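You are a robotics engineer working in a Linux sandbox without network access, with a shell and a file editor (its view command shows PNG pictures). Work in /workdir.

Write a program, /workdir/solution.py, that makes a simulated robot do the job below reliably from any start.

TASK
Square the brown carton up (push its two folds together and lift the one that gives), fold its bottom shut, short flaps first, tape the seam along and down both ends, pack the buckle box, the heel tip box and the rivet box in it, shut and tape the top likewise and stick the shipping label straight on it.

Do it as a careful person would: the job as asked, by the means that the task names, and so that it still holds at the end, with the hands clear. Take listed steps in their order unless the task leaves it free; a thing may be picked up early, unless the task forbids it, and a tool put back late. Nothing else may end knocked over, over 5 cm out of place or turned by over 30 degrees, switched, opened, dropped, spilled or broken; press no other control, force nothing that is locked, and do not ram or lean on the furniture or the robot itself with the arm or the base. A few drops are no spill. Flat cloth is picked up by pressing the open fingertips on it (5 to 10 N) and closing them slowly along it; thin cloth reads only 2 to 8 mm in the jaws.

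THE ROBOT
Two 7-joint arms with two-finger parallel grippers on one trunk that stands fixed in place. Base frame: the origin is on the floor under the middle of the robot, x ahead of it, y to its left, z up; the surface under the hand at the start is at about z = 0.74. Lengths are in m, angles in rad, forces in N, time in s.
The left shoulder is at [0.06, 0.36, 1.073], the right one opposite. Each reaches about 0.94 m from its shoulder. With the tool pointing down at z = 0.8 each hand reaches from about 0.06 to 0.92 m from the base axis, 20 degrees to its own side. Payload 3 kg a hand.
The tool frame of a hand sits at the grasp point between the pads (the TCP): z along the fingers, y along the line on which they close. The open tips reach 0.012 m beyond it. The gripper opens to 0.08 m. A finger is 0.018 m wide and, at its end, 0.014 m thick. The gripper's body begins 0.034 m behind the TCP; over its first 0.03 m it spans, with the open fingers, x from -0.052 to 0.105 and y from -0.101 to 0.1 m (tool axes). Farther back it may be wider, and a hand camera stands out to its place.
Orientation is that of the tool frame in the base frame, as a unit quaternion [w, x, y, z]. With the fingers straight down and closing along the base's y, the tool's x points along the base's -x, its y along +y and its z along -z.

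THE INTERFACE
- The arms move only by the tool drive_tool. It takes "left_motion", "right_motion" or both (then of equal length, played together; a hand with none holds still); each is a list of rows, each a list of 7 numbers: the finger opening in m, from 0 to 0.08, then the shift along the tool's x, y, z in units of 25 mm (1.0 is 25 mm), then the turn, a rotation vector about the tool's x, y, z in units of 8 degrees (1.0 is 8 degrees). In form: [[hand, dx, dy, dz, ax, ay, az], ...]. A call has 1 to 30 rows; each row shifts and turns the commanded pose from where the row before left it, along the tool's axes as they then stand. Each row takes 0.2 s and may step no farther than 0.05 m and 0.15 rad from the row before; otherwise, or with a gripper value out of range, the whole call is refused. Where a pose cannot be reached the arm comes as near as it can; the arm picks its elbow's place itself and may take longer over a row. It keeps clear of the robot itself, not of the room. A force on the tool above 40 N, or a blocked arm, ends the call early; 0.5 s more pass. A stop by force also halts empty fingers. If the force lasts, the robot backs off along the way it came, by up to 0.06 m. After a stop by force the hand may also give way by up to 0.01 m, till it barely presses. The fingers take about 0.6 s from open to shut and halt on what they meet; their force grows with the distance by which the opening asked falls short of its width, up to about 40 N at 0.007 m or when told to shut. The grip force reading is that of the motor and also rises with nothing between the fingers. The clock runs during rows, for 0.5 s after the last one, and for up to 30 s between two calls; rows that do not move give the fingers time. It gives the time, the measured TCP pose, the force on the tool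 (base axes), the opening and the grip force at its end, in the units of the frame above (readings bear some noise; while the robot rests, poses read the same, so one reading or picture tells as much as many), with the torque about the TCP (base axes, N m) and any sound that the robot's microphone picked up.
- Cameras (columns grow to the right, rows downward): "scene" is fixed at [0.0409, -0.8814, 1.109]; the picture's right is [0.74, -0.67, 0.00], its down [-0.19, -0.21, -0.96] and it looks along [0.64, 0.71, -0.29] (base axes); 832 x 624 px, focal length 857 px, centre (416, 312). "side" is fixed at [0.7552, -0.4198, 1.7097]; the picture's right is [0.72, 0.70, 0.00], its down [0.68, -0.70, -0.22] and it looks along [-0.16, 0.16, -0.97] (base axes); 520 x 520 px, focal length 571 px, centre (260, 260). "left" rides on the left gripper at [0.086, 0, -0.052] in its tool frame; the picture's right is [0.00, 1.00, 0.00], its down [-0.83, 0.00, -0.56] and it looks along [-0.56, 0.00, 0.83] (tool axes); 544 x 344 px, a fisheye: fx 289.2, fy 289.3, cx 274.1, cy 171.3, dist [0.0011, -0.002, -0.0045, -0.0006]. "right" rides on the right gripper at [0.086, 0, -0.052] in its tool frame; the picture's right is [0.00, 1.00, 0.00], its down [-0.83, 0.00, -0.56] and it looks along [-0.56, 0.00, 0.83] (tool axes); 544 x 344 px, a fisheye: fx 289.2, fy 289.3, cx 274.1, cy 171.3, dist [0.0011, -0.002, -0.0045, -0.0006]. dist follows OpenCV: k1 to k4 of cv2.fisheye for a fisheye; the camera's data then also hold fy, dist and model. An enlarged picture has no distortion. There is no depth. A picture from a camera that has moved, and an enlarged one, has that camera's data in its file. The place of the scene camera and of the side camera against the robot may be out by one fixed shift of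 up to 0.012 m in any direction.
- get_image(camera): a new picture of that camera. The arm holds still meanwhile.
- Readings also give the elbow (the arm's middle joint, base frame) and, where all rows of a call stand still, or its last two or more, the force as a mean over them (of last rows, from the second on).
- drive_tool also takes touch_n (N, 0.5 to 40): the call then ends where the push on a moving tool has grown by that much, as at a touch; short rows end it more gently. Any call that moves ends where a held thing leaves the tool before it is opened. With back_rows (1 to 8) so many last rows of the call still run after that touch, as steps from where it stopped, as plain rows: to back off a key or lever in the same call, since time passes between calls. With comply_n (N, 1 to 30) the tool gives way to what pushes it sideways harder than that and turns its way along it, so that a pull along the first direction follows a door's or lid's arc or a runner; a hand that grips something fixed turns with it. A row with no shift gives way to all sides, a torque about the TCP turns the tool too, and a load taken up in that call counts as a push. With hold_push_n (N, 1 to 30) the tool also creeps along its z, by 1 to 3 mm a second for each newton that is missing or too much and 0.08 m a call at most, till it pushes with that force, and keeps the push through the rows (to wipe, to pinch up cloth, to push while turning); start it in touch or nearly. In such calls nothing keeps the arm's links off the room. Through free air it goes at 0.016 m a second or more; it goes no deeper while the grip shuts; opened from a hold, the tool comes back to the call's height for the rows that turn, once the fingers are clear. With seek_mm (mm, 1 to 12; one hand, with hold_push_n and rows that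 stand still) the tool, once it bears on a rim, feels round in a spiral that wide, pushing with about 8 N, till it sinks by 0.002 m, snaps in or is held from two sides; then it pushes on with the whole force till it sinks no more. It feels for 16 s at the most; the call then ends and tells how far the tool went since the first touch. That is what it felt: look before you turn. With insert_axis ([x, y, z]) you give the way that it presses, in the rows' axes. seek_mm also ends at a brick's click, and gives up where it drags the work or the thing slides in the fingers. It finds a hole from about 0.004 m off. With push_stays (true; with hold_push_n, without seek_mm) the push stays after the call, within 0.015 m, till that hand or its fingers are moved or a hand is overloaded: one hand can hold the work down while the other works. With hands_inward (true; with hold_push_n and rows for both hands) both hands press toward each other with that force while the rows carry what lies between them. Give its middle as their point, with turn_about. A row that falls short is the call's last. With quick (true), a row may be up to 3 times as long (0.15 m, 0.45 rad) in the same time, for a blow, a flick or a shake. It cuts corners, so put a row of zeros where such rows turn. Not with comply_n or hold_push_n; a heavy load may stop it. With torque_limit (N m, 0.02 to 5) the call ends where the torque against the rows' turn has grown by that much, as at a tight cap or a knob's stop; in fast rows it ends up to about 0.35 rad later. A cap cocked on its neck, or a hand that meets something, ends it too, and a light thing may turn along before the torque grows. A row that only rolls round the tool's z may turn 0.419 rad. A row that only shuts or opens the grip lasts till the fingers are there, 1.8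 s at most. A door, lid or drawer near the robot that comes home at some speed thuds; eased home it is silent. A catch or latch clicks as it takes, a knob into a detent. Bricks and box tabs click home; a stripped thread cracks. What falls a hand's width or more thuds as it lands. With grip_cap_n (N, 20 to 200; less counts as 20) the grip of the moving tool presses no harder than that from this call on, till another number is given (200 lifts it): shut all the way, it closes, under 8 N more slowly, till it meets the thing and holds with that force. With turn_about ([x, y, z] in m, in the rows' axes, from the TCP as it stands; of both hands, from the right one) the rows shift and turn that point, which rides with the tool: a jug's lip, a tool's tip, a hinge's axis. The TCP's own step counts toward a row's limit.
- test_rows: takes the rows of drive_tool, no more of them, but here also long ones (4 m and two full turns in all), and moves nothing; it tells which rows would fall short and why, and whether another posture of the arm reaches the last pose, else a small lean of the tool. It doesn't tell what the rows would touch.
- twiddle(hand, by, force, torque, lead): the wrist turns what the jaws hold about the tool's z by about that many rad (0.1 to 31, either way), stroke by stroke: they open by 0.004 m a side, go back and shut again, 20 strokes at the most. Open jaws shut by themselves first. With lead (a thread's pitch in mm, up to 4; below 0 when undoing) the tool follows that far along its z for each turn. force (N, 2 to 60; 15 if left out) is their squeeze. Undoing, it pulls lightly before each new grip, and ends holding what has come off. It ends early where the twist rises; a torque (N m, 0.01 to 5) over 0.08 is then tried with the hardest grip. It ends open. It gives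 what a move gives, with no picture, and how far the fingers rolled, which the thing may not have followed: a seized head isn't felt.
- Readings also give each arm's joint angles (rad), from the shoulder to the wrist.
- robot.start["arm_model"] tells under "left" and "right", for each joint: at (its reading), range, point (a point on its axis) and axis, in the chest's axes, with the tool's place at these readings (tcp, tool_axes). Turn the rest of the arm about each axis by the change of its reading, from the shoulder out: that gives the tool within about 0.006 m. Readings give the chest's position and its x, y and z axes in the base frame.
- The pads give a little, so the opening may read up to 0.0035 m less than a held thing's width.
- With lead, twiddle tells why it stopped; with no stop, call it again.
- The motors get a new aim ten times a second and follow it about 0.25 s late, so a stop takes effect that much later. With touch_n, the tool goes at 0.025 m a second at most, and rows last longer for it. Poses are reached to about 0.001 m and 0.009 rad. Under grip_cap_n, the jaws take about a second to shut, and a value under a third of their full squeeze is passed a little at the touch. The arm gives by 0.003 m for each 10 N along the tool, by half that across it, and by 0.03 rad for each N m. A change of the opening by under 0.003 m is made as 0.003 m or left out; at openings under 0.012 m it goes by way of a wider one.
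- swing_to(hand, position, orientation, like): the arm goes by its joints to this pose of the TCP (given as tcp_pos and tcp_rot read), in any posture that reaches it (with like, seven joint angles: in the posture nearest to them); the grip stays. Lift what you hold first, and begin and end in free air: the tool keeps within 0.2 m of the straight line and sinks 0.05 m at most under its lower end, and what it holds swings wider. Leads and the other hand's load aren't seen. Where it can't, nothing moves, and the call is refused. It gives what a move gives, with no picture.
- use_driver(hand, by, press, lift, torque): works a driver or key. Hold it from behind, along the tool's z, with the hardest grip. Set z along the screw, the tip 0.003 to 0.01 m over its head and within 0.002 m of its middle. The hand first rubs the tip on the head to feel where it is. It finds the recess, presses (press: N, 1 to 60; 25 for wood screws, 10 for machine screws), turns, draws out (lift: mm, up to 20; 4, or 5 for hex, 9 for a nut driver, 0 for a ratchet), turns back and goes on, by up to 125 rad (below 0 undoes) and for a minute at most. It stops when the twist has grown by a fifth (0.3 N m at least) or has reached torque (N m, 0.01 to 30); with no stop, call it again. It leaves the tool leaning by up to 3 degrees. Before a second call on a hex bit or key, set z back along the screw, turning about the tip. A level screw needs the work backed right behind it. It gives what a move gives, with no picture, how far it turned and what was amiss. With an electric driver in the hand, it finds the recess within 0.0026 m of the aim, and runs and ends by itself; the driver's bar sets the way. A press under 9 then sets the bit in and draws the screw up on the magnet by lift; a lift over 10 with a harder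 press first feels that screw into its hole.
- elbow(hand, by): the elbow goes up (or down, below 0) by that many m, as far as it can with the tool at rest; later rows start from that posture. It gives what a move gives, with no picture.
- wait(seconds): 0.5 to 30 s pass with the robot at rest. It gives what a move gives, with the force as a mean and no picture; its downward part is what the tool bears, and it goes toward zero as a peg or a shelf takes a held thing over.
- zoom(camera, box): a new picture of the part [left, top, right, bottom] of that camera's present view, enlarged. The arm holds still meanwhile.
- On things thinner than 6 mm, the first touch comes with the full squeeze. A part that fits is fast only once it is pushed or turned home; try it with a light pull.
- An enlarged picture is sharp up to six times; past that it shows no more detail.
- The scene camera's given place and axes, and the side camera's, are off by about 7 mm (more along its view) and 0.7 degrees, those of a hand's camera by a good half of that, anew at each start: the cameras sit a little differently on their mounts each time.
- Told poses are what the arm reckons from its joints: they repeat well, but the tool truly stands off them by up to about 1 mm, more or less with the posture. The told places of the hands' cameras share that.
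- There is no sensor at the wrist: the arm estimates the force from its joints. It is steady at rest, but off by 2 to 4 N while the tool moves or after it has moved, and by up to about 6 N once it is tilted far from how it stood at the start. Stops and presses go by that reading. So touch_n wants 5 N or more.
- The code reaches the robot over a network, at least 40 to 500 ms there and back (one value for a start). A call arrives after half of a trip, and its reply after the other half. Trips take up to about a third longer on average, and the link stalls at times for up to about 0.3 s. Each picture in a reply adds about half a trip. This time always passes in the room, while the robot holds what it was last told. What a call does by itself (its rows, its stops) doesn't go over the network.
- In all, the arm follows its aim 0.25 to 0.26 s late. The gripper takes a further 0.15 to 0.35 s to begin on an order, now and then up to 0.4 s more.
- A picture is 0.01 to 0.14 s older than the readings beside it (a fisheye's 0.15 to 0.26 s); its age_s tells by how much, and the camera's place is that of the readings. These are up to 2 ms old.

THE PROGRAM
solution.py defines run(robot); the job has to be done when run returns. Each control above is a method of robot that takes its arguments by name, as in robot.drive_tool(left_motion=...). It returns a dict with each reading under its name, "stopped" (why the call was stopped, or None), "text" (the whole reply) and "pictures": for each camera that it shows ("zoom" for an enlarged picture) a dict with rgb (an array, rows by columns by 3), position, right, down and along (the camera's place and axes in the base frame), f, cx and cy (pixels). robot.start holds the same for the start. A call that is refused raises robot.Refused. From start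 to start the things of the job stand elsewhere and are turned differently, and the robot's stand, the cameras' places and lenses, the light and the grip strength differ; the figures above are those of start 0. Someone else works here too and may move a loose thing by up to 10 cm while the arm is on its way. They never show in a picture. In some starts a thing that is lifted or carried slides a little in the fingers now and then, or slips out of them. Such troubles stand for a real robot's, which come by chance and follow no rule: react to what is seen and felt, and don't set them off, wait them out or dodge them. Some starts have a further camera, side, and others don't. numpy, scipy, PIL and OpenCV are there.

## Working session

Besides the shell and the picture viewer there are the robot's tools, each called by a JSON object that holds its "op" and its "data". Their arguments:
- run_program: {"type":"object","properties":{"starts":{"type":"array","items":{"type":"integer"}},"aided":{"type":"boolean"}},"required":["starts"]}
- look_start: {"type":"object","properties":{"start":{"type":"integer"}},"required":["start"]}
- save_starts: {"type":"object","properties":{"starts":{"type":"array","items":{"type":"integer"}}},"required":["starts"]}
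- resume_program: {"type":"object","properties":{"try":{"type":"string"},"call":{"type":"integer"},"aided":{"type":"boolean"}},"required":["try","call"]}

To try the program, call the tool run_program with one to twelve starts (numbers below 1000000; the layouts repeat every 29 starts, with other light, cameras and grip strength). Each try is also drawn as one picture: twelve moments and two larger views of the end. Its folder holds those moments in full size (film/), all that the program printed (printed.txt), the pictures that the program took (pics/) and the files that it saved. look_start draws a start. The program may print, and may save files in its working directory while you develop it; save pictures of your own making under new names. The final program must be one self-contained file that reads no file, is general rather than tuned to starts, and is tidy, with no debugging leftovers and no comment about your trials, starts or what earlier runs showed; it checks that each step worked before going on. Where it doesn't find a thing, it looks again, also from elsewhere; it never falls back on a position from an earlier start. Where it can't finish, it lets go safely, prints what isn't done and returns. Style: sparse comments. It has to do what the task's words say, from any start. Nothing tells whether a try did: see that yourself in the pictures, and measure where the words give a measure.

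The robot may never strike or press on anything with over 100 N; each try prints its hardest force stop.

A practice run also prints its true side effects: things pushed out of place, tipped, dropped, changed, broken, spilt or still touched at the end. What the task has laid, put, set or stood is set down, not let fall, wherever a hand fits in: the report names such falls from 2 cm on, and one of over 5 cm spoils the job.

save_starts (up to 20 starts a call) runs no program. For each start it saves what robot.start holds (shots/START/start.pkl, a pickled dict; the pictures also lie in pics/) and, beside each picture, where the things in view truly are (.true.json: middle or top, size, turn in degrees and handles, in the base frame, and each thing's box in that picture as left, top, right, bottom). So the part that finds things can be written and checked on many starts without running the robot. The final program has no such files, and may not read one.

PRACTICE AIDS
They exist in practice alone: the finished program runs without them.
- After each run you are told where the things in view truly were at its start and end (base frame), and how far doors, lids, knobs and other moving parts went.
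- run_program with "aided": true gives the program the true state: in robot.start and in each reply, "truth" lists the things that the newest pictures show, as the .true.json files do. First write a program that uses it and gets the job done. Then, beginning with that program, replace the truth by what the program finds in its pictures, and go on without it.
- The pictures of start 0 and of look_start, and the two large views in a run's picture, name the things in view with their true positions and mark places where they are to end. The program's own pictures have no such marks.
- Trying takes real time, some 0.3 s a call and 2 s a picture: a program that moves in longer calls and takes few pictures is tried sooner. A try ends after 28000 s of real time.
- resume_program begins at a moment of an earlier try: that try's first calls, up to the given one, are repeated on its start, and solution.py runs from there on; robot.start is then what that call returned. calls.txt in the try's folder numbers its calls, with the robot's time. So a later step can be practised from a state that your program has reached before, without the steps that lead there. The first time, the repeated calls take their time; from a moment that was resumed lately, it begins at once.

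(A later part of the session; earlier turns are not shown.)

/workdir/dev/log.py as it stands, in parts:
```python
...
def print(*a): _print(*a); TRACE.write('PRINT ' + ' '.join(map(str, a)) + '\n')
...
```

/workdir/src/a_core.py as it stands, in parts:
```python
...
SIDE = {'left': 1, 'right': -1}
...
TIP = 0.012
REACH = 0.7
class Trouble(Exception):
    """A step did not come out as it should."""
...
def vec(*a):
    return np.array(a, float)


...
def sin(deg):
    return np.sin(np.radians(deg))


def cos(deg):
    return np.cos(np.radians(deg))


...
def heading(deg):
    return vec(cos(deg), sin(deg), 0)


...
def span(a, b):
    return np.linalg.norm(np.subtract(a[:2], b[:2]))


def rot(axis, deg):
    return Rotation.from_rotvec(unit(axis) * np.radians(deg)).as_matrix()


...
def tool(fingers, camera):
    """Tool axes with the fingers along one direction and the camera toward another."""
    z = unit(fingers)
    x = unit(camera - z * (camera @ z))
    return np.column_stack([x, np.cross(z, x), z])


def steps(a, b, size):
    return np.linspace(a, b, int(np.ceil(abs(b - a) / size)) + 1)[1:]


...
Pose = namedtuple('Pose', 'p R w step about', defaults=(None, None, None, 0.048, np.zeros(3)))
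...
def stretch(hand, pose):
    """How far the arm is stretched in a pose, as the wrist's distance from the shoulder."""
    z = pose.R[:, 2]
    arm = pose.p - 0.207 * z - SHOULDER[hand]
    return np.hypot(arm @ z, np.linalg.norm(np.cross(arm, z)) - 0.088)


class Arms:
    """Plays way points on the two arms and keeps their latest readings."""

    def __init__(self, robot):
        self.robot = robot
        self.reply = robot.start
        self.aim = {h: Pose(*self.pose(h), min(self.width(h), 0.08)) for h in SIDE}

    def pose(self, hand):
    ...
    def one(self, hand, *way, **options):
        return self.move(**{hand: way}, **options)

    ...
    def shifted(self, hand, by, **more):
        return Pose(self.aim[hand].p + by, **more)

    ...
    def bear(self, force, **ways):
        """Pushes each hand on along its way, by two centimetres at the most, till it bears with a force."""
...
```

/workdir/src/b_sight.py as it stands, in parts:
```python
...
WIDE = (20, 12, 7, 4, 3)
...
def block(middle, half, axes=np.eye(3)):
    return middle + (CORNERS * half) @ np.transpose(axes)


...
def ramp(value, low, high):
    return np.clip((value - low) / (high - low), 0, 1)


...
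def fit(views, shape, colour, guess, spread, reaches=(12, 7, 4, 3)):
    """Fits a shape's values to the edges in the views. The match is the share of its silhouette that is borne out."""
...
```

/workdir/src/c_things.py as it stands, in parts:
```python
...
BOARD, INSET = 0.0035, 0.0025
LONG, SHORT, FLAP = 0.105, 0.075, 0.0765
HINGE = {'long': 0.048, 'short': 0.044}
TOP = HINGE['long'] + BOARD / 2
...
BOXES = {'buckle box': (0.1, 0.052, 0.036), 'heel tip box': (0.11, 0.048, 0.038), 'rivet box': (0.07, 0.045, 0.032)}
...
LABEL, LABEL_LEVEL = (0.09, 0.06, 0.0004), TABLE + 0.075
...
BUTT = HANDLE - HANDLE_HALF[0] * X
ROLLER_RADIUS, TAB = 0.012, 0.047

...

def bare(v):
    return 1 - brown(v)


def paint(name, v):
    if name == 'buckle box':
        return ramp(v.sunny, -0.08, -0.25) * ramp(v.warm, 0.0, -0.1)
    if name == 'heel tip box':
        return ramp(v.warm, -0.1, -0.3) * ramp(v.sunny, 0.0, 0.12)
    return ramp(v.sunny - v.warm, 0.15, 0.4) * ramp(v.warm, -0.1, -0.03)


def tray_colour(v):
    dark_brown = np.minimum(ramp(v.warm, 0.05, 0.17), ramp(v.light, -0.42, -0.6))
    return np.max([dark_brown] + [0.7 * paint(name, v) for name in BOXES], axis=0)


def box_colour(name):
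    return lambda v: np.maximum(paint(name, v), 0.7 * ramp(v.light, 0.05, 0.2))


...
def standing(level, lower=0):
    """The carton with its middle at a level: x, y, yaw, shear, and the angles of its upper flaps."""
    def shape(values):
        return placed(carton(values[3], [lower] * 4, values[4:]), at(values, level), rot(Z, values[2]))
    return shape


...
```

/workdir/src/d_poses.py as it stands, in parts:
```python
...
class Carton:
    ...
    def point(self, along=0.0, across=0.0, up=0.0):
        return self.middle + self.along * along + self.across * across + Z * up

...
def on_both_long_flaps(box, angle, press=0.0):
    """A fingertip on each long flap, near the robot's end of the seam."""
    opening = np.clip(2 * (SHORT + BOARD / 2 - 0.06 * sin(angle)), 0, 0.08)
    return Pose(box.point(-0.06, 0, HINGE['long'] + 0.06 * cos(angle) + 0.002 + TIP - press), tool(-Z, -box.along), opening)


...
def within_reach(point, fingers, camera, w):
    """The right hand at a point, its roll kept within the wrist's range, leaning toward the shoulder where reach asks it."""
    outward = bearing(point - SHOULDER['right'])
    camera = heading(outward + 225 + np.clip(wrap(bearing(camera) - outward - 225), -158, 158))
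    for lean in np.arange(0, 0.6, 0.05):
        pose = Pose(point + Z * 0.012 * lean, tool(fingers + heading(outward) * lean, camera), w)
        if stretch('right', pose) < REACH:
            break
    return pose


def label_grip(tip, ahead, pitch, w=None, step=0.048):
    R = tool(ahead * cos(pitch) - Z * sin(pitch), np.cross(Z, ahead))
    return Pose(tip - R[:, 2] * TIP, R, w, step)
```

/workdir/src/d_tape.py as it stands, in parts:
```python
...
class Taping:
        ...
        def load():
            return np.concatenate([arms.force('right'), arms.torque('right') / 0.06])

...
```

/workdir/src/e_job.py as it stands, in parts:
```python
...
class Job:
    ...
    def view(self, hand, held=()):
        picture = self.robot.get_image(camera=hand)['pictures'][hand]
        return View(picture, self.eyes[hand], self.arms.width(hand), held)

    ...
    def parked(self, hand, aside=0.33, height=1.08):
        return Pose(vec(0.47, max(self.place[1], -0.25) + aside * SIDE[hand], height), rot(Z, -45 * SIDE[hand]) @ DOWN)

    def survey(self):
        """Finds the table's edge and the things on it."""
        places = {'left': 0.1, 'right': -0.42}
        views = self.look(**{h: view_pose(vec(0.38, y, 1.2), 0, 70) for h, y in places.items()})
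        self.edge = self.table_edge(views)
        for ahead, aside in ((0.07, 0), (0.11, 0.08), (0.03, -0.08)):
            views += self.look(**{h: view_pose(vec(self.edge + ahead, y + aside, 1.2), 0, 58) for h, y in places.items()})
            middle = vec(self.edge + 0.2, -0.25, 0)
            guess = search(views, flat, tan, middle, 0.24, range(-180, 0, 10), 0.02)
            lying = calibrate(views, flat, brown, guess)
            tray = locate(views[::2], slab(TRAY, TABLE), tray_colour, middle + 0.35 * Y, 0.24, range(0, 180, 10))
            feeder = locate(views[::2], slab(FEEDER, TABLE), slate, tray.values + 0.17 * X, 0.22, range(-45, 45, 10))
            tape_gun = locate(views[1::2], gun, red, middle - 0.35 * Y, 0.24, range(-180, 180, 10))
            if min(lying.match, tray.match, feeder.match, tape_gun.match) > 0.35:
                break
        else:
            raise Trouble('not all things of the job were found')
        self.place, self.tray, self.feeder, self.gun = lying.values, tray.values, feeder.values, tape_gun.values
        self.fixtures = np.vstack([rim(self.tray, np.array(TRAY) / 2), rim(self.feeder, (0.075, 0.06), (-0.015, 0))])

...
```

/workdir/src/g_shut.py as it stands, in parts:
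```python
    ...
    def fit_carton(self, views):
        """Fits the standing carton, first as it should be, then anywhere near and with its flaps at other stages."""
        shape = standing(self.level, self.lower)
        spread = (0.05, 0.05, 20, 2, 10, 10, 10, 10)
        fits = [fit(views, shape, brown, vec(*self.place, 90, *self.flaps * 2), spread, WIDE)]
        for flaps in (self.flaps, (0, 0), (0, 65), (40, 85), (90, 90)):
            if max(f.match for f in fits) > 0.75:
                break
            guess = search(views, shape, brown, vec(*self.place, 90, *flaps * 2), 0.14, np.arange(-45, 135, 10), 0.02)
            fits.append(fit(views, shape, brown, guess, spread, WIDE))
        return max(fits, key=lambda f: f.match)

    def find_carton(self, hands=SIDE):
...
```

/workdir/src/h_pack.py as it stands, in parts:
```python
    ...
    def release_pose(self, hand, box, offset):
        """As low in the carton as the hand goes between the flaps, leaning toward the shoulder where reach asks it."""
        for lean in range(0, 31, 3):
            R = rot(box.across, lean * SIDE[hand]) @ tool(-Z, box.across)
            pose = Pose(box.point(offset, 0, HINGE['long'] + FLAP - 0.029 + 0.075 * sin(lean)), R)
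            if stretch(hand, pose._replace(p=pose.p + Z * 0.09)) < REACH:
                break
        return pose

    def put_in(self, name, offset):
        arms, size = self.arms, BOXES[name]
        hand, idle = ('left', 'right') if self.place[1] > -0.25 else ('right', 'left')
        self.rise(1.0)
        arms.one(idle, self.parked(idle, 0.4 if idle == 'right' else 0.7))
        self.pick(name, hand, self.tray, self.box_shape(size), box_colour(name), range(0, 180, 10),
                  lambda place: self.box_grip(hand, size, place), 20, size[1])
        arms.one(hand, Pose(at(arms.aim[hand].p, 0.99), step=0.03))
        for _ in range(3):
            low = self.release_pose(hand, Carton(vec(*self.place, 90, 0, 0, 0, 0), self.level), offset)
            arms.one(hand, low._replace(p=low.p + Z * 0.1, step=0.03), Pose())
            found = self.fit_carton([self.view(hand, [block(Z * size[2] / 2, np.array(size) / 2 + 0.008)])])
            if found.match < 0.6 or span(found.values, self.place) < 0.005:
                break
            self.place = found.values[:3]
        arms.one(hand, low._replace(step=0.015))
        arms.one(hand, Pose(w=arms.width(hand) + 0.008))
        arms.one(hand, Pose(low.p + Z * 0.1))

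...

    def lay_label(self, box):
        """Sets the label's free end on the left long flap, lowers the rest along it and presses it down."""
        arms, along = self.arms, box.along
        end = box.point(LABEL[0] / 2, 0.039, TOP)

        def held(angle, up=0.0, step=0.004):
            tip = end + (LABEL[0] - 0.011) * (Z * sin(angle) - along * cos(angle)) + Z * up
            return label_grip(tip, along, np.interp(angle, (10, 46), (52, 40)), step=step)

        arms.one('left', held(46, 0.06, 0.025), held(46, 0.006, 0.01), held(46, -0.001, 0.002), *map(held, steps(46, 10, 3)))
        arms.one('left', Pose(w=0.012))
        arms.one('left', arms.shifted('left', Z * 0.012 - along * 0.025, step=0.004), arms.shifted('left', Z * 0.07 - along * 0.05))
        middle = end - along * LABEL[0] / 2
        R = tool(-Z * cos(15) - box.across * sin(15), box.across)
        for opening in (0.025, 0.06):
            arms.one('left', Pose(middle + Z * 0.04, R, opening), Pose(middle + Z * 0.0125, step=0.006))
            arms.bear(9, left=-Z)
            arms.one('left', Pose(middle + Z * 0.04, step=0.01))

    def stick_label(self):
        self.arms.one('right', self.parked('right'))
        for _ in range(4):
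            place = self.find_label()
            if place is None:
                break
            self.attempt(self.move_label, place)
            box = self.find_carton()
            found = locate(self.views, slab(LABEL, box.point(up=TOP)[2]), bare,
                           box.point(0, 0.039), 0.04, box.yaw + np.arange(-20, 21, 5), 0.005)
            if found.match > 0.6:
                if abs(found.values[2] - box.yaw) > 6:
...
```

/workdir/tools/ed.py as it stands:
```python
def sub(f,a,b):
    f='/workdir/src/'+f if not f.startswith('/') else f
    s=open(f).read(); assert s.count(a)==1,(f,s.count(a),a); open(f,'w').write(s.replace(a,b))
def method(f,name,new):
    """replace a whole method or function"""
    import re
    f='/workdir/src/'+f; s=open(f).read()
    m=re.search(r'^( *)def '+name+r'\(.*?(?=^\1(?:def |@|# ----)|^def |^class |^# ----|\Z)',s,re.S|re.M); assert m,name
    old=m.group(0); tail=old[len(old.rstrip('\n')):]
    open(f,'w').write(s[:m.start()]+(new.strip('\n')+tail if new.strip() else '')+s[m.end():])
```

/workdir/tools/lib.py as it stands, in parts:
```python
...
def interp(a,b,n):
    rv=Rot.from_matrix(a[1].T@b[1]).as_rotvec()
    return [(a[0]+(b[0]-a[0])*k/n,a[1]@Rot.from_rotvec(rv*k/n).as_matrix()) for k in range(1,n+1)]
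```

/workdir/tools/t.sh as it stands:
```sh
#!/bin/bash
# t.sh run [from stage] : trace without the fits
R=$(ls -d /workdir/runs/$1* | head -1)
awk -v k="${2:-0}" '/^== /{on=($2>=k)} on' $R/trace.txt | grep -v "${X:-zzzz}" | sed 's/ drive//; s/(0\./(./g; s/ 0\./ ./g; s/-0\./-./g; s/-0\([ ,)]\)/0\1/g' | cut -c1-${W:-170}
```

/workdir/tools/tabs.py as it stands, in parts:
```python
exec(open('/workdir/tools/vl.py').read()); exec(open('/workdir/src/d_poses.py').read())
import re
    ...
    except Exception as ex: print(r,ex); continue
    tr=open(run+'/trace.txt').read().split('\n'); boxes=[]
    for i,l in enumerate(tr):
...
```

```bash
cd /workdir; cat > /tmp/e1.py <<'EOF'
exec(open('tools/ed.py').read())
sub('c_things.py',"""    return np.max([dark_brown] + [0.7 * paint(name, v) for name in BOXES], axis=0)
""","""    return np.max([dark_brown] + [0.7 * paint(name, v) for name in BOXES] + [0.7 * white(v)], axis=0)
""")
sub('c_things.py',"0.7 * ramp(v.light, 0.05, 0.2))","0.7 * white(v))")
sub('c_things.py',"def bare(v):","""def white(v):
    return ramp(v.light, 0.05, 0.2)


def bare(v):""")
sub('e_job.py',"""            if min(lying.match, tray.match, feeder.match, tape_gun.match) > 0.35:
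                break
        else:
            raise Trouble('not all things of the job were found')
""","""            found = min(lying.match, tray.match, feeder.match, tape_gun.match) > 0.35
            if found and tray.match > 0.65:
                break
        if not found:
            raise Trouble('not all things of the job were found')
""")
sub('d_poses.py','''    """A fingertip on each long flap, near the robot's end of the seam."""
    opening = np.clip(2 * (SHORT + BOARD / 2 - 0.06 * sin(angle)), 0, 0.08)
    return Pose(box.point(-0.06, 0, HINGE['long'] + 0.06 * cos(angle) + 0.002 + TIP - press), tool(-Z, -box.along), opening)
''','''    """A left fingertip on each long flap, near the robot's end of the seam."""
    R = first_reached('left', [Pose(box.point(-0.06, 0, 0.15), tool(box.along * sin(lean) - Z * cos(lean), -box.along))
                               for lean in range(0, 25, 3)]).R
    tips = box.point(-0.06, 0, HINGE['long'] + 0.06 * cos(angle) + 0.002 - press)
    opening = np.clip(2 * (SHORT + BOARD / 2 - 0.06 * sin(angle)), 0, 0.08)
    return Pose(tips - R[:, 2] * TIP - Z * 0.009 * R[2, 0], R, opening)
''')
sub('d_poses.py','''    for lean in np.arange(0, 0.6, 0.05):
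        pose = Pose(point + Z * 0.012 * lean, tool(fingers + heading(outward) * lean, camera), w)
        if stretch('right', pose) < REACH:
            break
    return pose
''','''    return first_reached('right', [Pose(point + Z * 0.012 * lean, tool(fingers + heading(outward) * lean, camera), w)
                                   for lean in np.arange(0, 0.6, 0.05)])
''')
sub('a_core.py','''class Arms:''','''def first_reached(hand, poses):
    return next((pose for pose in poses if stretch(hand, pose) < REACH), poses[-1])


class Arms:''')
sub('h_pack.py','''        for lean in range(0, 31, 3):
            R = rot(box.across, lean * SIDE[hand]) @ tool(-Z, box.across)
            pose = Pose(box.point(offset, 0, HINGE['long'] + FLAP - 0.029 + 0.075 * sin(lean)), R)
            if stretch(hand, pose._replace(p=pose.p + Z * 0.09)) < REACH:
                break
        return pose
''','''        above = first_reached(hand, [Pose(box.point(offset, 0, HINGE['long'] + FLAP + 0.061 + 0.075 * sin(lean)),
                                          rot(box.across, lean * SIDE[hand]) @ tool(-Z, box.across))
                                     for lean in range(0, 31, 3)])
        return above._replace(p=above.p - Z * 0.09)
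''')
sub('h_pack.py','''            found = self.fit_carton([self.view(hand, [block(Z * size[2] / 2, np.array(size) / 2 + 0.008)])])
            if found.match < 0.6 or span(found.values, self.place) < 0.005:
                break
            self.place = found.values[:3]
''','''            view = self.view(hand, [block(Z * size[2] / 2, np.array(size) / 2 + 0.008)])
            found = fit([view], standing(self.level, self.lower), brown, vec(*self.place, 90, 0, 0, 0, 0), CARTON_SPREAD, WIDE)
            if found.match > 0.72 and span(found.values, self.place) < 0.008:
                break
            arms.one(hand, self.parked(hand, 0.4))
            self.find_carton([idle])
            arms.one(idle, self.parked(idle, 0.4 if idle == 'right' else 0.7))
''')
EOF
python3 /tmp/e1.py; sed -n 1,200p tools/g.sh; W=175 tools/t.sh 075_start22 8 | grep -v 'rise:\|find_handle' | awk '$1>=335 && $1<=470 || /^   fit return/' | sed 's/ B:.*T:[^ ]*//' | head -70
```

```text
#!/bin/bash
# g.sh run : the gun's recovery in short
X='rise:\|release:\|find_handle:\|fit f\|fit c\|fit p\|hold_shut\|pick:\|find:\|find_carton' W=400 /workdir/tools/t.sh $1 ${2:-4} | sed 's/ C(.*T:[^ ]*//; s/ L([^)]*) F([^)]*) w[0-9.]*//' | cut -c1-${W2:-120}
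335 642s pick:1022 L(.524 -.183 .851) F(0 -1 10) w32.7 R(.618 -.613 .769) F(-2 2 5) w22.0 C(.597 -.246 .790) y-167 t90 w90
336 644s pick:1025 L(.524 -.183 .851) F(0 -1 10) w32.7 R(.618 -.613 .798) F(-1 -1 -6) w22.0 C(.597 -.246 .790) y-167 t90 w90
337 644s bear:229 L(.524 -.183 .851) F(-2 1 16) w32.7 R(.618 -.613 .799) F(-1 -1 -6) w22.0 T0.22 G26 C(.597 -.246 .790) y-167 t90 w90
338 651s straighten:833 L(.524 -.183 .854) F(-2 0 8) w33.4 R(.735 -.362 1.033) F(0 0 0) w0.0 T0.03 G20 C(.597 -.246 .790) y-167 t90 w90 STOP row 26
339 652s release:1164 L(.524 -.184 .856) F(-1 -1 7) w53.2 R(.735 -.362 1.033) F(0 0 0) w20.1 C(.597 -.246 .790) y-167 t90 w90
340 654s release:1166 L(.523 -.183 .881) F(0 0 0) w54.0 R(.741 -.391 1.036) F(-1 1 1) w20.1 C(.597 -.246 .790) y-167 t90 w90
   fit return_gun (.9071 -.3321) (-96.7) m0.46
360 685s come_down:1065 R(.870 -.339 .879) F(-1 -1 -2) w9.9 C(.597 -.246 .790) y-167 t90 w90
361 688s come_down:1066 R(.880 -.340 .830) F(-2 0 0) w9.9 C(.597 -.246 .790) y-167 t90 w90
362 689s drag_gun:1073 R(.880 -.340 .812) F(0 -1 0) w9.9 C(.597 -.246 .790) y-167 t90 w90 STOP row 6 (right hand): the force on the tool changed by a
363 690s bear:229 R(.881 -.340 .812) F(1 -2 5) w9.9 C(.597 -.246 .790) y-167 t90 w90
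364 691s bear:229 R(.882 -.340 .812) F(1 -3 10) w9.9 C(.597 -.246 .790) y-167 t90 w90
365 692s bear:229 R(.882 -.341 .812) F(2 -2 12) w10.3 C(.597 -.246 .790) y-167 t90 w90
366 693s bear:229 R(.883 -.340 .811) F(2 -2 14) w10.3 C(.597 -.246 .790) y-167 t90 w90
367 698s drag_gun:1078 R(.749 -.525 .812) F(-2 -2 2) w9.5 C(.597 -.246 .790) y-167 t90 w90 STOP row 23 (right hand):  40 N ; the commanded pose is now 
368 699s release:1164 L(.470 .381 1.077) F(1 0 0) w73.7 R(.750 -.524 .812) F(-1 -2 2) w29.6 C(.597 -.246 .790) y-167 t90 w90
369 700s release:1166 L(.470 .380 1.107) F(1 0 0) w73.7 R(.742 -.524 .840) F(0 -2 -1) w29.6 C(.597 -.246 .790) y-167 t90 w90
   fit return_gun (.7793 -.5133) (-99.1) m0.48
389 731s come_down:1065 R(.777 -.419 .823) F(-2 -1 0) w69.9 C(.597 -.246 .790) y-167 t90 w90
390 734s come_down:1066 R(.779 -.410 .773) F(-3 -1 -1) w69.9 C(.597 -.246 .790) y-167 t90 w90
391 736s grip_handle:1083 R(.779 -.410 .773) F(-3 -1 -1) w22.0 C(.597 -.246 .790) y-167 t90 w90
392 737s grip_handle:1083 R(.779 -.410 .773) F(-3 0 -1) w22.0 C(.597 -.246 .790) y-167 t90 w90
393 742s fetch_gun:1097 R(.585 -.577 .939) F(-2 0 2) w0.0 C(.597 -.246 .790) y-167 t90 w90 STOP row 19 (right hand): the held thing left the tool; the co
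394 743s release:1164 L(.470 .382 1.080) F(1 0 0) w79.8 R(.585 -.577 .939) F(-2 0 2) w20.1 C(.597 -.246 .790) y-167 t90 w90
395 744s release:1166 L(.470 .381 1.110) F(2 -1 -1) w79.8 R(.585 -.578 .968) F(-1 -1 -2) w20.1 C(.597 -.246 .790) y-167 t90 w90
   fit return_gun (.6862 -.5264) (-51.8) m0.50
415 773s come_down:1065 R(.613 -.458 .813) F(0 0 2) w69.9 C(.597 -.246 .790) y-167 t90 w90
416 775s come_down:1066 R(.614 -.457 .763) F(-1 0 0) w69.9 C(.597 -.246 .790) y-167 t90 w90
417 778s grip_handle:1083 R(.614 -.458 .763) F(-2 0 0) w22.0 C(.597 -.246 .790) y-167 t90 w90
418 779s grip_handle:1083 R(.614 -.458 .763) F(-2 0 0) w22.0 C(.597 -.246 .790) y-167 t90 w90
419 783s fetch_gun:1097 R(.569 -.597 .919) F(-3 0 -2) w22.0 C(.597 -.246 .790) y-167 t90 w90
420 789s fetch_gun:1099 R(.569 -.597 .770) F(-4 1 2) w22.0 C(.597 -.246 .790) y-167 t90 w90
421 792s fetch_gun:1100 R(.569 -.597 .770) F(-1 0 0) w80.2 C(.597 -.246 .790) y-167 t90 w90
   fit return_gun (.6750 -.6049) (-16.4) m0.52
432 809s come_down:1065 R(.547 -.580 .819) F(0 -1 0) w70.3 C(.597 -.246 .790) y-167 t90 w90
433 811s come_down:1066 R(.547 -.579 .769) F(-1 -2 0) w70.3 C(.597 -.246 .790) y-167 t90 w90
434 814s grip_handle:1083 R(.547 -.579 .769) F(-1 -1 0) w22.4 C(.597 -.246 .790) y-167 t90 w90
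435 814s grip_handle:1083 R(.547 -.579 .769) F(-1 -1 0) w22.4 C(.597 -.246 .790) y-167 t90 w90
436 821s flip_gun:1110 R(.667 -.623 1.061) F(-2 0 -4) w22.0 C(.597 -.246 .790) y-167 t90
437 828s flip_gun:1110 R(.596 -.708 .999) F(1 0 -1) w22.0 C(.597 -.246 .790) y-167 t90
438 833s flip_gun:1110 R(.546 -.767 .774) F(-2 -2 -1) w22.0 C(.597 -.246 .790) y-167 t90
439 834s flip_gun:1112 R(.546 -.767 .774) F(-1 -2 0) w60.0 C(.597 -.246 .790) y-167 t90
   fit return_gun (.6256 -.6500) (52.1) m0.90
450 852s come_down:1065 R(.574 -.736 .833) F(0 -2 0) w69.9 C(.597 -.246 .790) y-167 t90
451 854s come_down:1066 R(.574 -.736 .783) F(-2 0 0) w69.9 C(.597 -.246 .790) y-167 t90
452 857s grip_handle:1083 R(.575 -.737 .783) F(-1 -1 0) w24.7 C(.597 -.246 .790) y-167 t90
453 858s grip_handle:1083 R(.575 -.737 .783) F(-1 -1 0) w24.3 C(.597 -.246 .790) y-167 t90
454 863s fetch_gun:1097 R(.570 -.596 .920) F(-1 1 1) w22.0 C(.597 -.246 .790) y-167 t90 w90
455 869s fetch_gun:1099 R(.571 -.597 .785) F(-1 0 2) w22.0 C(.597 -.246 .790) y-167 t90 w90 STOP row 19 (right hand): the force on the tool changed by as
456 872s fetch_gun:1100 R(.571 -.597 .785) F(0 -1 0) w80.2 C(.597 -.246 .790) y-167 t90 w90
   fit return_gun (.6711 -.6083) (-16.4) m0.87
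467 889s find_carton:1444 L(.532 -.037 1.042) F(0 -1 1) w79.8 R(.533 -.300 1.044) F(-1 -1 -2) w80.2 C(.597 -.246 .790) y-167 t90 w90
470 890s raise_elbow:238 elbow L(.532 -.037 1.043) F(1 -2 1) w79.8 C(.597 -.246 .790) y-167 t90 w90
   fit return_gun (.6670 -.6069) (-16.7) m0.88
```

```bash
cd /workdir; W=175 tools/t.sh 075_start18 8 | grep -v 'rise:\|find_handle' | awk '$1>=321 && $1<=356 || /^   fit return/' | sed 's/ C(.*T:[^ ]*//' | head -30; python3 - <<'EOF'
import pickle,numpy as np
for s,a,b in ((18,321,356),(22,337,468)):
  T=pickle.load(open(f'/workdir/runs/075_start{s}/things.pkl','rb')); last=None
  for n,w,th,h in T:
    if a<=n<=b and 'red tape gun' in th:
        g=th['red tape gun']
        if g!=last: print(s,n,w,g); last=g
EOF
```

```text
321 696s bear:229 L(.524 -.184 .851) F(-3 1 15) w33.6 R(.518 -.630 .799) F(0 0 -6) w22.1 T0.20 G44
322 698s straighten:833 R(.518 -.630 .909) F(0 2 -2) w0.0 T0.01 G30 STOP row 7 (right hand): the held thing left the
323 700s release:1164 L(.524 -.185 .858) F(-1 0 5) w54.1 R(.518 -.630 .909) F(0 2 -2) w19.8
324 702s release:1166 L(.524 -.184 .882) F(1 0 0) w54.4 R(.518 -.631 .939) F(-1 1 -2) w19.8
   fit return_gun (.5790 -.6609) (-21.0) m0.82
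336 726s come_down:1065 R(.472 -.639 .821) F(0 0 0) w70.1
337 729s come_down:1066 R(.480 -.640 .771) F(0 1 1) w70.1
338 733s grip_handle:1083 R(.481 -.640 .773) F(-1 0 1) w23.0
339 734s grip_handle:1083 R(.481 -.640 .773) F(-1 -1 1) w22.1
340 737s fetch_gun:1097 R(.469 -.620 .920) F(0 2 -2) w22.1
341 744s fetch_gun:1099 R(.470 -.620 .779) F(0 1 -3) w22.1 STOP row 19 (right hand): the force on the tool changed by as m
342 746s fetch_gun:1100 R(.470 -.620 .778) F(-2 1 -1) w80.0
   fit return_gun (.5732 -.6209) (-9.8) m0.87
353 767s find_carton:1444 L(.533 -.038 1.044) F(0 -1 -1) w80.0 R(.534 -.302 1.043) F(0 0 0) w80.0
356 771s hold_shut:1541 L(.523 -.185 .956) F(1 0 0) w80.0 R(.471 -.502 1.080) F(0 2 -2) w80.0
   fit return_gun (.5658 -.6182) (-9.8) m0.87
18 321 bear:229 ([0.562, -0.619, 0.799], -9.0, 0)
18 322 straighten:833 ([0.576, -0.658, 0.769], -21.0, 0)
18 338 grip_handle:1083 ([0.578, -0.644, 0.769], -13.0, 0)
18 339 grip_handle:1083 ([0.578, -0.64, 0.769], -11.0, 0)
18 340 fetch_gun:1097 ([0.542, -0.615, 0.853], -10.0, 38)
18 341 fetch_gun:1099 ([0.57, -0.619, 0.769], -10.0, 0)
22 337 bear:229 ([0.662, -0.608, 0.799], -16.0, 0)
22 341 rise:941 ([0.867, -0.324, 0.767], -100.0, 176)
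22 343 find_handle:1047 ([0.869, -0.324, 0.767], -100.0, 176)
22 346 find_handle:1052 ([0.871, -0.324, 0.767], -99.0, 175)
22 350 find_handle:1052 ([0.872, -0.324, 0.767], -99.0, 176)
22 351 find_handle:1052 ([0.873, -0.324, 0.767], -99.0, 175)
22 352 find_handle:1052 ([0.874, -0.324, 0.768], -98.0, 174)
22 353 find_handle:1052 ([0.872, -0.323, 0.767], -98.0, 176)
22 354 find_handle:1052 ([0.874, -0.324, 0.767], -98.0, 174)
22 355 find_handle:1052 ([0.873, -0.323, 0.767], -98.0, 176)
22 356 find_handle:1052 ([0.873, -0.324, 0.767], -98.0, 176)
22 357 find_handle:1052 ([0.874, -0.324, 0.767], -98.0, 175)
22 358 find_handle:1052 ([0.873, -0.323, 0.767], -98.0, 176)
22 359 find_handle:1052 ([0.874, -0.324, 0.767], -98.0, 175)
22 360 come_down:1065 ([0.874, -0.323, 0.767], -98.0, 176)
22 361 come_down:1066 ([0.875, -0.324, 0.767], -98.0, 175)
22 362 drag_gun:1073 ([0.875, -0.323, 0.767], -98.0, 176)
22 364 bear:229 ([0.875, -0.324, 0.767], -98.0, 176)
22 365 bear:229 ([0.875, -0.324, 0.768], -98.0, 176)
22 366 bear:229 ([0.876, -0.324, 0.767], -98.0, 175)
22 367 drag_gun:1078 ([0.743, -0.506, 0.769], -99.0, 179)
22 368 release:1164 ([0.743, -0.506, 0.769], -99.0, 180)
22 391 grip_handle:1083 ([0.744, -0.506, 0.769], -100.0, 180)
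22 393 fetch_gun:1097 ([0.654, -0.553, 0.767], -52.0, 175)
22 395 release:1166 ([0.654, -0.552, 0.767], -52.0, 174)
22 396 rise:941 ([0.654, -0.552, 0.767], -52.0, 175)
22 397 rise:941 ([0.653, -0.553, 0.767], -52.0, 176)
22 398 find_handle:1047 ([0.654, -0.552, 0.767], -52.0, 175)
22 399 find_handle:1052 ([0.655, -0.551, 0.767], -52.0, 174)
22 400 find_handle:1052 ([0.654, -0.551, 0.767], -52.0, 176)
22 402 find_handle:1052 ([0.656, -0.55, 0.768], -52.0, 174)
22 403 find_handle:1052 ([0.654, -0.551, 0.767], -52.0, 176)
22 404 find_handle:1052 ([0.656, -0.55, 0.768], -52.0, 174)
22 405 find_handle:1052 ([0.655, -0.55, 0.767], -52.0, 176)
22 407 find_handle:1052 ([0.657, -0.548, 0.767], -52.0, 175)
22 408 find_handle:1052 ([0.655, -0.549, 0.767], -52.0, 176)
22 409 find_handle:1052 ([0.658, -0.547, 0.768], -52.0, 174)
22 410 find_handle:1052 ([0.657, -0.548, 0.767], -53.0, 176)
22 411 find_handle:1052 ([0.658, -0.546, 0.767], -53.0, 174)
22 412 find_handle:1052 ([0.658, -0.547, 0.767], -53.0, 175)
22 413 find_handle:1052 ([0.657, -0.547, 0.767], -53.0, 176)
22 414 find_handle:1052 ([0.659, -0.546, 0.768], -53.0, 174)
22 415 come_down:1065 ([0.66, -0.544, 0.768], -53.0, 174)
22 416 come_down:1066 ([0.659, -0.544, 0.767], -53.0, 176)
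22 417 grip_handle:1083 ([0.66, -0.544, 0.768], -51.0, 176)
22 419 fetch_gun:1097 ([0.635, -0.635, 0.853], -16.0, 141)
22 420 fetch_gun:1099 ([0.661, -0.643, 0.768], -17.0, 177)
22 421 fetch_gun:1100 ([0.661, -0.642, 0.767], -17.0, 176)
22 422 rise:941 ([0.662, -0.64, 0.768], -17.0, 174)
22 423 find_handle:1047 ([0.661, -0.64, 0.767], -17.0, 176)
22 424 find_handle:1052 ([0.661, -0.639, 0.767], -17.0, 175)
22 425 find_handle:1052 ([0.66, -0.64, 0.767], -17.0, 176)
22 426 find_handle:1052 ([0.662, -0.637, 0.768], -17.0, 174)
22 427 find_handle:1052 ([0.661, -0.639, 0.767], -17.0, 176)
22 428 find_handle:1052 ([0.661, -0.637, 0.767], -17.0, 174)
22 429 find_handle:1052 ([0.661, -0.638, 0.767], -17.0, 176)
22 430 find_handle:1052 ([0.661, -0.637, 0.767], -17.0, 176)
22 431 find_handle:1052 ([0.661, -0.636, 0.768], -17.0, 174)
22 432 come_down:1065 ([0.661, -0.634, 0.767], -18.0, 175)
22 433 come_down:1066 ([0.661, -0.633, 0.768], -18.0, 174)
22 434 grip_handle:1083 ([0.66, -0.635, 0.767], -18.0, 176)
22 436 flip_gun:1110 ([0.653, -0.654, 0.93], -83.0, 108)
22 437 flip_gun:1110 ([0.632, -0.639, 0.883], 50.0, 62)
22 438 flip_gun:1110 ([0.621, -0.649, 0.775], 50.0, 2)
22 439 flip_gun:1112 ([0.623, -0.653, 0.769], 51.0, 0)
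22 452 grip_handle:1083 ([0.619, -0.651, 0.769], 52.0, 0)
22 454 fetch_gun:1097 ([0.642, -0.601, 0.849], -17.0, 36)
22 455 fetch_gun:1099 ([0.668, -0.608, 0.769], -17.0, 0)
22 456 fetch_gun:1100 ([0.667, -0.608, 0.769], -17.0, 0)
```

```bash
cd /workdir; grep -H 'left the tool' runs/*/trace.txt | awk '{print $1,$2,$3}' | sed 's/runs\///; s/\/trace.txt//' | column -c 200; grep -L 'left the tool' runs/0[67]*/trace.txt | wc -l; cat runs/075_start18/printed.txt | head; grep -n -i 'slip\|moved\|someone' runs/075_start18/calls.txt | head
```

```text
36
Trying again: a held thing slipped outbash: column: command not found
```

```bash
cd /workdir; grep -H 'left the tool' runs/*/trace.txt | awk '{print $1,$2,$3}' | sed 's/runs\///; s/\/trace.txt//' | paste - - -; ls -d runs/0[5-7]*_start* | sed 's/.*start//' | sort -n | uniq -c | awk '{printf "%s:%s ",$2,$1}'
```

```text
049_start7:18 21s take_gun:794	049_start7:FAILED 1 square_up:	057_start24:210 454s tape_seam:1238
058_start24:135 298s straighten_gun:1248	060_start2:216 448s put_in:1382	069_start21:127 271s straighten_gun:1297
070_start21:135 277s straighten_gun:1297	071_start12:180 365s feel:772	071_start24:330 717s pick:969
071_start24:371 798s put_gun:982	074_start24:126 283s straighten:833	075_start18:322 698s straighten:833
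075_start22:338 651s straighten:833	075_start22:393 742s fetch_gun:1097	
0:2 1:3 2:1 3:2 4:2 5:8 6:1 7:7 8:1 9:1 10:2 11:1 12:2 13:2 14:1 15:2 16:4 17:1 18:1 19:1 20:1 21:5 22:1 23:1 24:7 25:1 26:1 27:1 28:1 
```

```bash
cd /workdir; cat > tools/lab.py <<'EOF'
import pickle,numpy as np,sys,glob
for d in sys.argv[1:]:
  T=pickle.load(open(f'/workdir/runs/{d}/things.pkl','rb')); last=None
  for n,w,th,h in T:
    if 'label' in w and 'shipping label' in th and 'left' in h:
        g=th['shipping label']
        if g!=last: print(d[-7:],n,w,g,np.round(h['left'][0],3),round(h['left'][2]*1000,1)); last=g
EOF
python3 tools/lab.py 075_start17 075_start18 075_start23
```

```text
start17 386 stick_label:1687 ([0.773, 0.079, 0.815], -87.0, 0) [ 0.382 -0.096  1.054] 79.9
start17 390 take_label:1663 ([0.776, 0.079, 0.819], -87.0, 0) [0.729 0.076 0.827] 3.2
start17 391 take_label:1663 ([0.776, 0.079, 0.82], -87.0, 0) [0.729 0.076 0.827] 3.2
start17 392 take_label:1664 ([0.717, 0.077, 0.939], -87.0, 45) [0.679 0.074 0.974] 0.1
start17 395 lay_label:1676 ([0.58, -0.13, 0.854], -78.0, 6) [ 0.537 -0.14   0.872] 0.1
start17 396 lay_label:1676 ([0.576, -0.132, 0.851], -78.0, 0) [ 0.534 -0.142  0.867] 0.0
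start17 397 lay_label:1677 ([0.574, -0.132, 0.849], -77.0, 0) [ 0.534 -0.142  0.867] 12.0
start17 398 lay_label:1678 ([0.571, -0.133, 0.84], -78.0, 0) [ 0.485 -0.151  0.934] 12.0
start18 420 stick_label:1687 ([0.689, 0.058, 0.815], -94.0, 0) [ 0.383 -0.102  1.054] 79.7
start18 424 take_label:1663 ([0.692, 0.058, 0.822], -94.0, 0) [0.647 0.062 0.832] 1.6
start18 425 take_label:1663 ([0.691, 0.058, 0.82], -94.0, 0) [0.646 0.062 0.829] 2.9
start18 426 take_label:1664 ([0.632, 0.063, 0.939], -94.0, 46) [0.596 0.066 0.974] 0.3
start18 429 lay_label:1676 ([0.58, -0.135, 0.852], -77.0, 1) [ 0.538 -0.143  0.868] 0.3
start18 430 lay_label:1676 ([0.579, -0.135, 0.852], -77.0, 2) [ 0.537 -0.144  0.867] 0.3
start18 431 lay_label:1677 ([0.578, -0.135, 0.85], -77.0, 13) [ 0.537 -0.144  0.867] 12.2
start18 432 lay_label:1678 ([0.512, -0.151, 0.889], -77.0, 55) [ 0.488 -0.155  0.934] 12.2
start18 433 lay_label:1682 ([0.607, -0.131, 0.846], -77.0, 3) [ 0.576 -0.135  0.856] 25.6
start18 435 lay_label:1684 ([0.606, -0.131, 0.84], -77.0, 0) [ 0.576 -0.134  0.881] 25.3
start23 417 stick_label:1687 ([0.686, -0.011, 0.815], -89.0, 0) [ 0.385 -0.119  1.054] 80.1
start23 421 take_label:1663 ([0.687, -0.011, 0.822], -89.0, 0) [ 0.643 -0.009  0.83 ] 3.1
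start23 423 take_label:1664 ([0.626, -0.013, 0.94], -89.0, 46) [ 0.592 -0.01   0.974] 0.3
start23 426 lay_label:1676 ([0.579, -0.163, 0.852], -79.0, 2) [ 0.539 -0.168  0.865] 0.3
start23 427 lay_label:1677 ([0.578, -0.163, 0.849], -79.0, 12) [ 0.538 -0.168  0.864] 12.4
start23 428 lay_label:1678 ([0.512, -0.174, 0.892], -79.0, 55) [ 0.489 -0.177  0.934] 12.4
start23 429 lay_label:1682 ([0.609, -0.159, 0.846], -80.0, 0) [ 0.578 -0.16   0.855] 25.7
start23 431 lay_label:1684 ([0.607, -0.159, 0.84], -80.0, 0) [ 0.577 -0.161  0.882] 25.3
```

```bash
cd /workdir; cat > /tmp/e1.py <<'EOF'
exec(open('tools/ed.py').read())
method('h_pack.py','lay_label','''    def lay_label(self, box):
        """Lowers the label on the left long flap, free end first. The upper finger pins it before the lower one leaves."""
        arms, along, across = self.arms, box.along, box.across
        end = box.point(LABEL[0] / 2, 0.039, TOP)
        free = LABEL[0] - 0.011
        upright = first_reached('left', [Pose(end + Z * 0.04, tool(-Z * cos(lean) - across * sin(lean), across))
                                         for lean in range(0, 25, 4)]).R

        def held(angle, up=0.0, step=0.004):
            tip = end + free * (Z * sin(angle) - along * cos(angle)) + Z * up
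            return label_grip(tip, along, np.interp(angle, (10, 46), (52, 40)), step=step)

        def straddling(pitch, opening):
            R = rot(upright[:, 0], pitch - 90) @ upright if pitch == 90 else label_grip(end, along, pitch).R
            lower_tip = end - along * free + Z * 0.013
            return Pose(lower_tip - R[:, 2] * TIP + np.cross(R[:, 2], R[:, 0]) * opening / 2, R, opening, 0.006)

        arms.one('left', held(46, 0.06, 0.025), held(46, 0.006, 0.01), held(46, -0.001, 0.002), *map(held, steps(46, 10, 3)))
        arms.one('left', Pose(w=0.012))
        arms.one('left', *(straddling(*values) for values in np.linspace((52, 0.012), (90, 0.054), 8)))
        arms.one('left', arms.shifted('left', Z * -0.012, step=0.004))
        arms.bear(9, left=-Z)
        arms.one('left', *(arms.shifted('left', along * (0.054 - opening) / 2, w=opening) for opening in (0.06, 0.066, 0.072, 0.078)))
        arms.one('left', arms.shifted('left', Z * 0.03, step=0.006))
        middle = end - along * LABEL[0] / 2
        for opening in (0.025, 0.06):
            arms.one('left', Pose(middle + Z * 0.04, upright, opening), Pose(middle + Z * 0.0125, step=0.006))
            arms.bear(9, left=-Z)
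            arms.one('left', Pose(middle + Z * 0.04, step=0.01))
''')
sub('g_shut.py',"        spread = (0.05, 0.05, 20, 2, 10, 10, 10, 10)\n","")
s=open('src/g_shut.py').read().replace('spread, WIDE','CARTON_SPREAD, WIDE'); open('src/g_shut.py','w').write(s)
sub('c_things.py',"ROLLER_RADIUS, TAB","CARTON_SPREAD = (0.05, 0.05, 20, 2, 10, 10, 10, 10)\nROLLER_RADIUS, TAB")
EOF
python3 /tmp/e1.py; python3 - <<'EOF'
import numpy as np,glob
for f in sorted(glob.glob('/workdir/src/[a-d]_*.py')): exec(open(f).read())
R=label_grip(vec(0,0,0),X,52).R; print(R, np.cross(R[:,2],R[:,0]))
EOF
./build.sh 9 075_start18 9
```

```text
[[ 0.          0.78801075  0.61566148]
 [ 1.         -0.          0.        ]
 [ 0.          0.61566148 -0.78801075]] [ 0.78801075 -0.          0.61566148]
resume 075_start18 call 419
```

{"op": "resume_program", "data": {"try": "075_start18", "call": 419, "aided": true}}

```text
start 18: the program ran to its end; ended at 966 s after 31 calls; force stops 0; side effects: none; picture: runs/076_start18/film.png
truly, at the start (base frame, m): brown carton middle [0.51, -0.24, 0.742], turned -58.0 degrees; buckle box middle [0.471, 0.044, 0.766], turned 161.0 degrees; brown carton inside top [0.474, -0.263, 0.818], turned -58.0 degrees; heel tip box middle [0.499, 0.127, 0.767], turned 161.0 degrees; rivet box middle [0.526, 0.207, 0.764], turned 161.0 degrees; shipping label middle [0.689, 0.058, 0.815], turned -94.0 degrees; order board middle [0.508, 0.121, 0.744], turned 71.0 degrees; brown carton front bottom flap middle [0.437, -0.286, 0.742], turned to 0.0 degrees (shut 90.0, open 0.0); brown carton left bottom flap middle [0.424, -0.259, 0.748], turned to 0.0 degrees (shut 90.0, open 0.0); brown carton back bottom flap middle [0.517, -0.413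, 0.751], turned to 0.0 degrees (shut 90.0, open 0.0); label feeder middle [0.726, 0.056, 0.777], turned -94.0 degrees; brown carton right bottom flap middle [0.537, -0.436, 0.744], turned to -0.0 degrees (shut 90.0, open 0.0); brown carton left wall middle [0.494, -0.215, 0.748], turned to 2.0 degrees (shut 90.0, open 0.0); brown carton back wall middle [0.59, -0.367, 0.751], turned to 178.0 degrees (shut 90.0, open 0.0); brown carton left top flap middle [0.563, -0.171, 0.748], turned to 0.0 degrees (shut 90.0, open 0.0); brown carton right wall middle [0.606, -0.392, 0.744], turned to 2.0 degrees (shut 90.0, open 0.0)
truly, at the end (base frame, m): brown carton middle [0.591, -0.248, 0.79], turned -166.0 degrees; brown carton inside top [0.572, -0.174, 0.748], turned -166.0 degrees; rivet box middle [0.522, -0.187, 0.763], turned 103.0 degrees; shipping label middle [0.561, -0.139, 0.84], turned -76.0 degrees; brown carton back top flap middle [0.562, -0.136, 0.838], turned to 90.3 degrees (shut 90.0, open 0.0); brown carton front top flap middle [0.581, -0.211, 0.838], turned to 90.2 degrees (shut 90.0, open 0.0); brown carton right top flap middle [0.505, -0.19, 0.834], turned to 90.0 degrees (shut 90.0, open 0.0); brown carton left top flap middle [0.638, -0.157, 0.834], turned to 90.0 degrees (shut 90.0, open 0.0); brown carton back wall middle [0.552, -0.099, 0.79], turned to 90.3 degrees (shut 90.0, open 0.0); brown carton right wall middle [0.468, -0.2, 0.79], turned to 89.7 degrees (shut 90.0, open 0.0); brown carton left wall middle [0.675, -0.147, 0.79], turned to 89.7 degrees (shut 90.0, open 0.0); brown carton back bottom flap middle [0.562, -0.136, 0.742], turned to 90.0 degrees (shut 90.0, open 0.0); brown carton front bottom flap middle [0.581, -0.211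, 0.742], turned to 90.0 degrees (shut 90.0, open 0.0); brown carton left bottom flap middle [0.638, -0.157, 0.745], turned to 89.7 degrees (shut 90.0, open 0.0); order board middle [0.508, 0.121, 0.744], turned 71.0 degrees; label feeder middle [0.726, 0.056, 0.777], turned -94.0 degrees
truly, parts that move: brown carton front bottom flap turns from 90 (shut) to 0 (open) degrees: 0 at the start, -0.8 to 90.3 on the way, 90 at the end; brown carton left bottom flap turns from 90 (shut) to 0 (open) degrees: 0 at the start, 0 to 108.5 on the way, 89.7 at the end; brown carton back bottom flap turns from 90 (shut) to 0 (open) degrees: 0 at the start, -2.1 to 90.3 on the way, 90 at the end; brown carton right bottom flap turns from 90 (shut) to 0 (open) degrees: -0 at the start, -0 to 113.6 on the way, 89.7 at the end; brown carton left wall turns from 90 (shut) to 0 (open) degrees: 2 at the start, 2 to 134.8 on the way, 89.7 at the end; brown carton back wall turns from 90 (shut) to 0 (open) degrees: 178 at the start, 45.2 to 178 on the way, 90.3 at the end; brown carton left top flap turns from 90 (shut) to 0 (open) degrees: 0 at the start, -3.9 to 111.2 on the way, 90 at the end; brown carton right wall turns from 90 (shut) to 0 (open) degrees: 2 at the start, 2 to 134.8 on the way, 89.7 at the end
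```

```bash
cd /workdir; python3 tools/lab.py 076_start18; W=110 tools/t.sh 076_start18 9 | awk '$1>=429' | head -20; ls runs/076_start18/film | head -20
```

```text
start18 420 stick_label:1708 ([0.689, 0.058, 0.815], -94.0, 0) [ 0.383 -0.101  1.054] 79.7
start18 424 take_label:1673 ([0.69, 0.058, 0.823], -94.0, 0) [0.647 0.063 0.832] 1.9
start18 425 take_label:1673 ([0.69, 0.058, 0.822], -94.0, 0) [0.646 0.063 0.83 ] 2.9
start18 426 take_label:1674 ([0.629, 0.061, 0.94], -94.0, 46) [0.596 0.066 0.974] 0.3
start18 429 lay_label:1694 ([0.578, -0.135, 0.853], -77.0, 1) [ 0.538 -0.143  0.868] 0.3
start18 430 lay_label:1694 ([0.572, -0.137, 0.856], -77.0, 35) [ 0.536 -0.144  0.866] 0.3
start18 431 lay_label:1695 ([0.574, -0.137, 0.85], -77.0, 2) [ 0.536 -0.144  0.866] 12.2
start18 432 lay_label:1696 ([0.579, -0.136, 0.853], -77.0, 0) [ 0.569 -0.136  0.866] 54.1
start18 433 lay_label:1697 ([0.577, -0.136, 0.852], -77.0, 0) [ 0.569 -0.136  0.854] 54.1
start18 436 lay_label:1699 ([0.563, -0.138, 0.848], -76.0, 0) [ 0.56  -0.138  0.853] 78.1
start18 437 lay_label:1700 ([0.561, -0.139, 0.84], -76.0, 0) [ 0.557 -0.139  0.878] 77.8
== 9 stick_label after call 419
   fit find_label (.6900 .0591) (-3.8) m0.95
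   fit fit_carton (.5843 -.1731) (13.2 90.2 85.0 85.9 85.0 90.0) m0.92
429 937s lay_label:1694 L(.538 -.143 .868) F(3 2 0) w0.3 C(.600 -.247 .790) y-167 t90 w90 B:90,90,90,90 T:90,9
430 938s lay_label:1694 L(.536 -.144 .866) F(2 3 3) w0.3 C(.599 -.248 .790) y-167 t90 w90 B:90,90,90,90 T:90,9
431 940s lay_label:1695 L(.536 -.144 .866) F(0 2 0) w12.2 C(.599 -.248 .790) y-167 t90 w90 B:90,90,90,90 T:90,
432 942s lay_label:1696 L(.569 -.136 .866) F(-1 0 0) w54.1 C(.599 -.248 .790) y-167 t90 w90 B:90,90,,90 T:90,9
433 943s lay_label:1697 L(.569 -.136 .854) F(-2 0 0) w54.1 C(.599 -.248 .790) y-167 t90 w90 B:,90,90,90 T:90,9
434 944s bear:233 L(.569 -.136 .853) F(-3 2 6) w53.8 C(.599 -.248 .790) y-167 t90 w90 B:,90,90,90 T:90,90,90,9
435 945s bear:233 L(.569 -.136 .853) F(-4 2 8) w53.8 C(.599 -.248 .790) y-167 t90 w90 B:,90,90,90 T:90,90,90,9
436 947s lay_label:1699 L(.559 -.138 .853) F(2 1 7) w78.1 C(.591 -.248 .790) y-166 t90 w90 B:,90,90,90 T:90,90
437 949s lay_label:1700 L(.557 -.139 .878) F(0 0 -1) w77.8 C(.591 -.248 .790) y-166 t90 w90 B:,90,90,90 T:90,9
438 950s lay_label:1703 L(.576 -.134 .853) F(0 -1 -1) w49.9 C(.591 -.248 .790) y-166 t90 w90 B:90,90,90,90 T:9
439 952s bear:233 L(.576 -.134 .853) F(-1 1 5) w30.4 C(.591 -.248 .790) y-166 t90 w90 B:90,90,90,90 T:90,90,90
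440 952s bear:233 L(.576 -.134 .853) F(1 0 8) w26.2 C(.591 -.248 .790) y-166 t90 w90 B:90,90,90,90 T:90,90,90,
441 954s lay_label:1705 L(.575 -.134 .881) F(1 0 0) w26.2 C(.591 -.248 .790) y-166 t90 w90 B:90,,90,90 T:90,90
442 956s lay_label:1703 L(.575 -.135 .854) F(0 -1 1) w60.2 C(.591 -.248 .790) y-166 t90 w90 B:90,90,90,90 T:90
443 957s bear:233 L(.575 -.135 .853) F(0 1 6) w60.2 C(.591 -.248 .790) y-166 t90 w90 B:90,90,90,90 T:90,90,90,
444 958s bear:233 L(.575 -.135 .853) F(-1 2 8) w60.5 C(.591 -.248 .790) y-166 t90 w90 B:90,90,90,90 T:90,90,90
445 960s lay_label:1705 L(.575 -.134 .881) F(1 0 0) w60.2 C(.591 -.248 .790) y-166 t90 w90 B:90,,90,90 T:90,90
00_0s.png
01_50s.png
02_78s.png
03_117s.png
04_168s.png
05_241s.png
06_301s.png
07_425s.png
08_593s.png
09_779s.png
10_867s.png
11_966s.png
```

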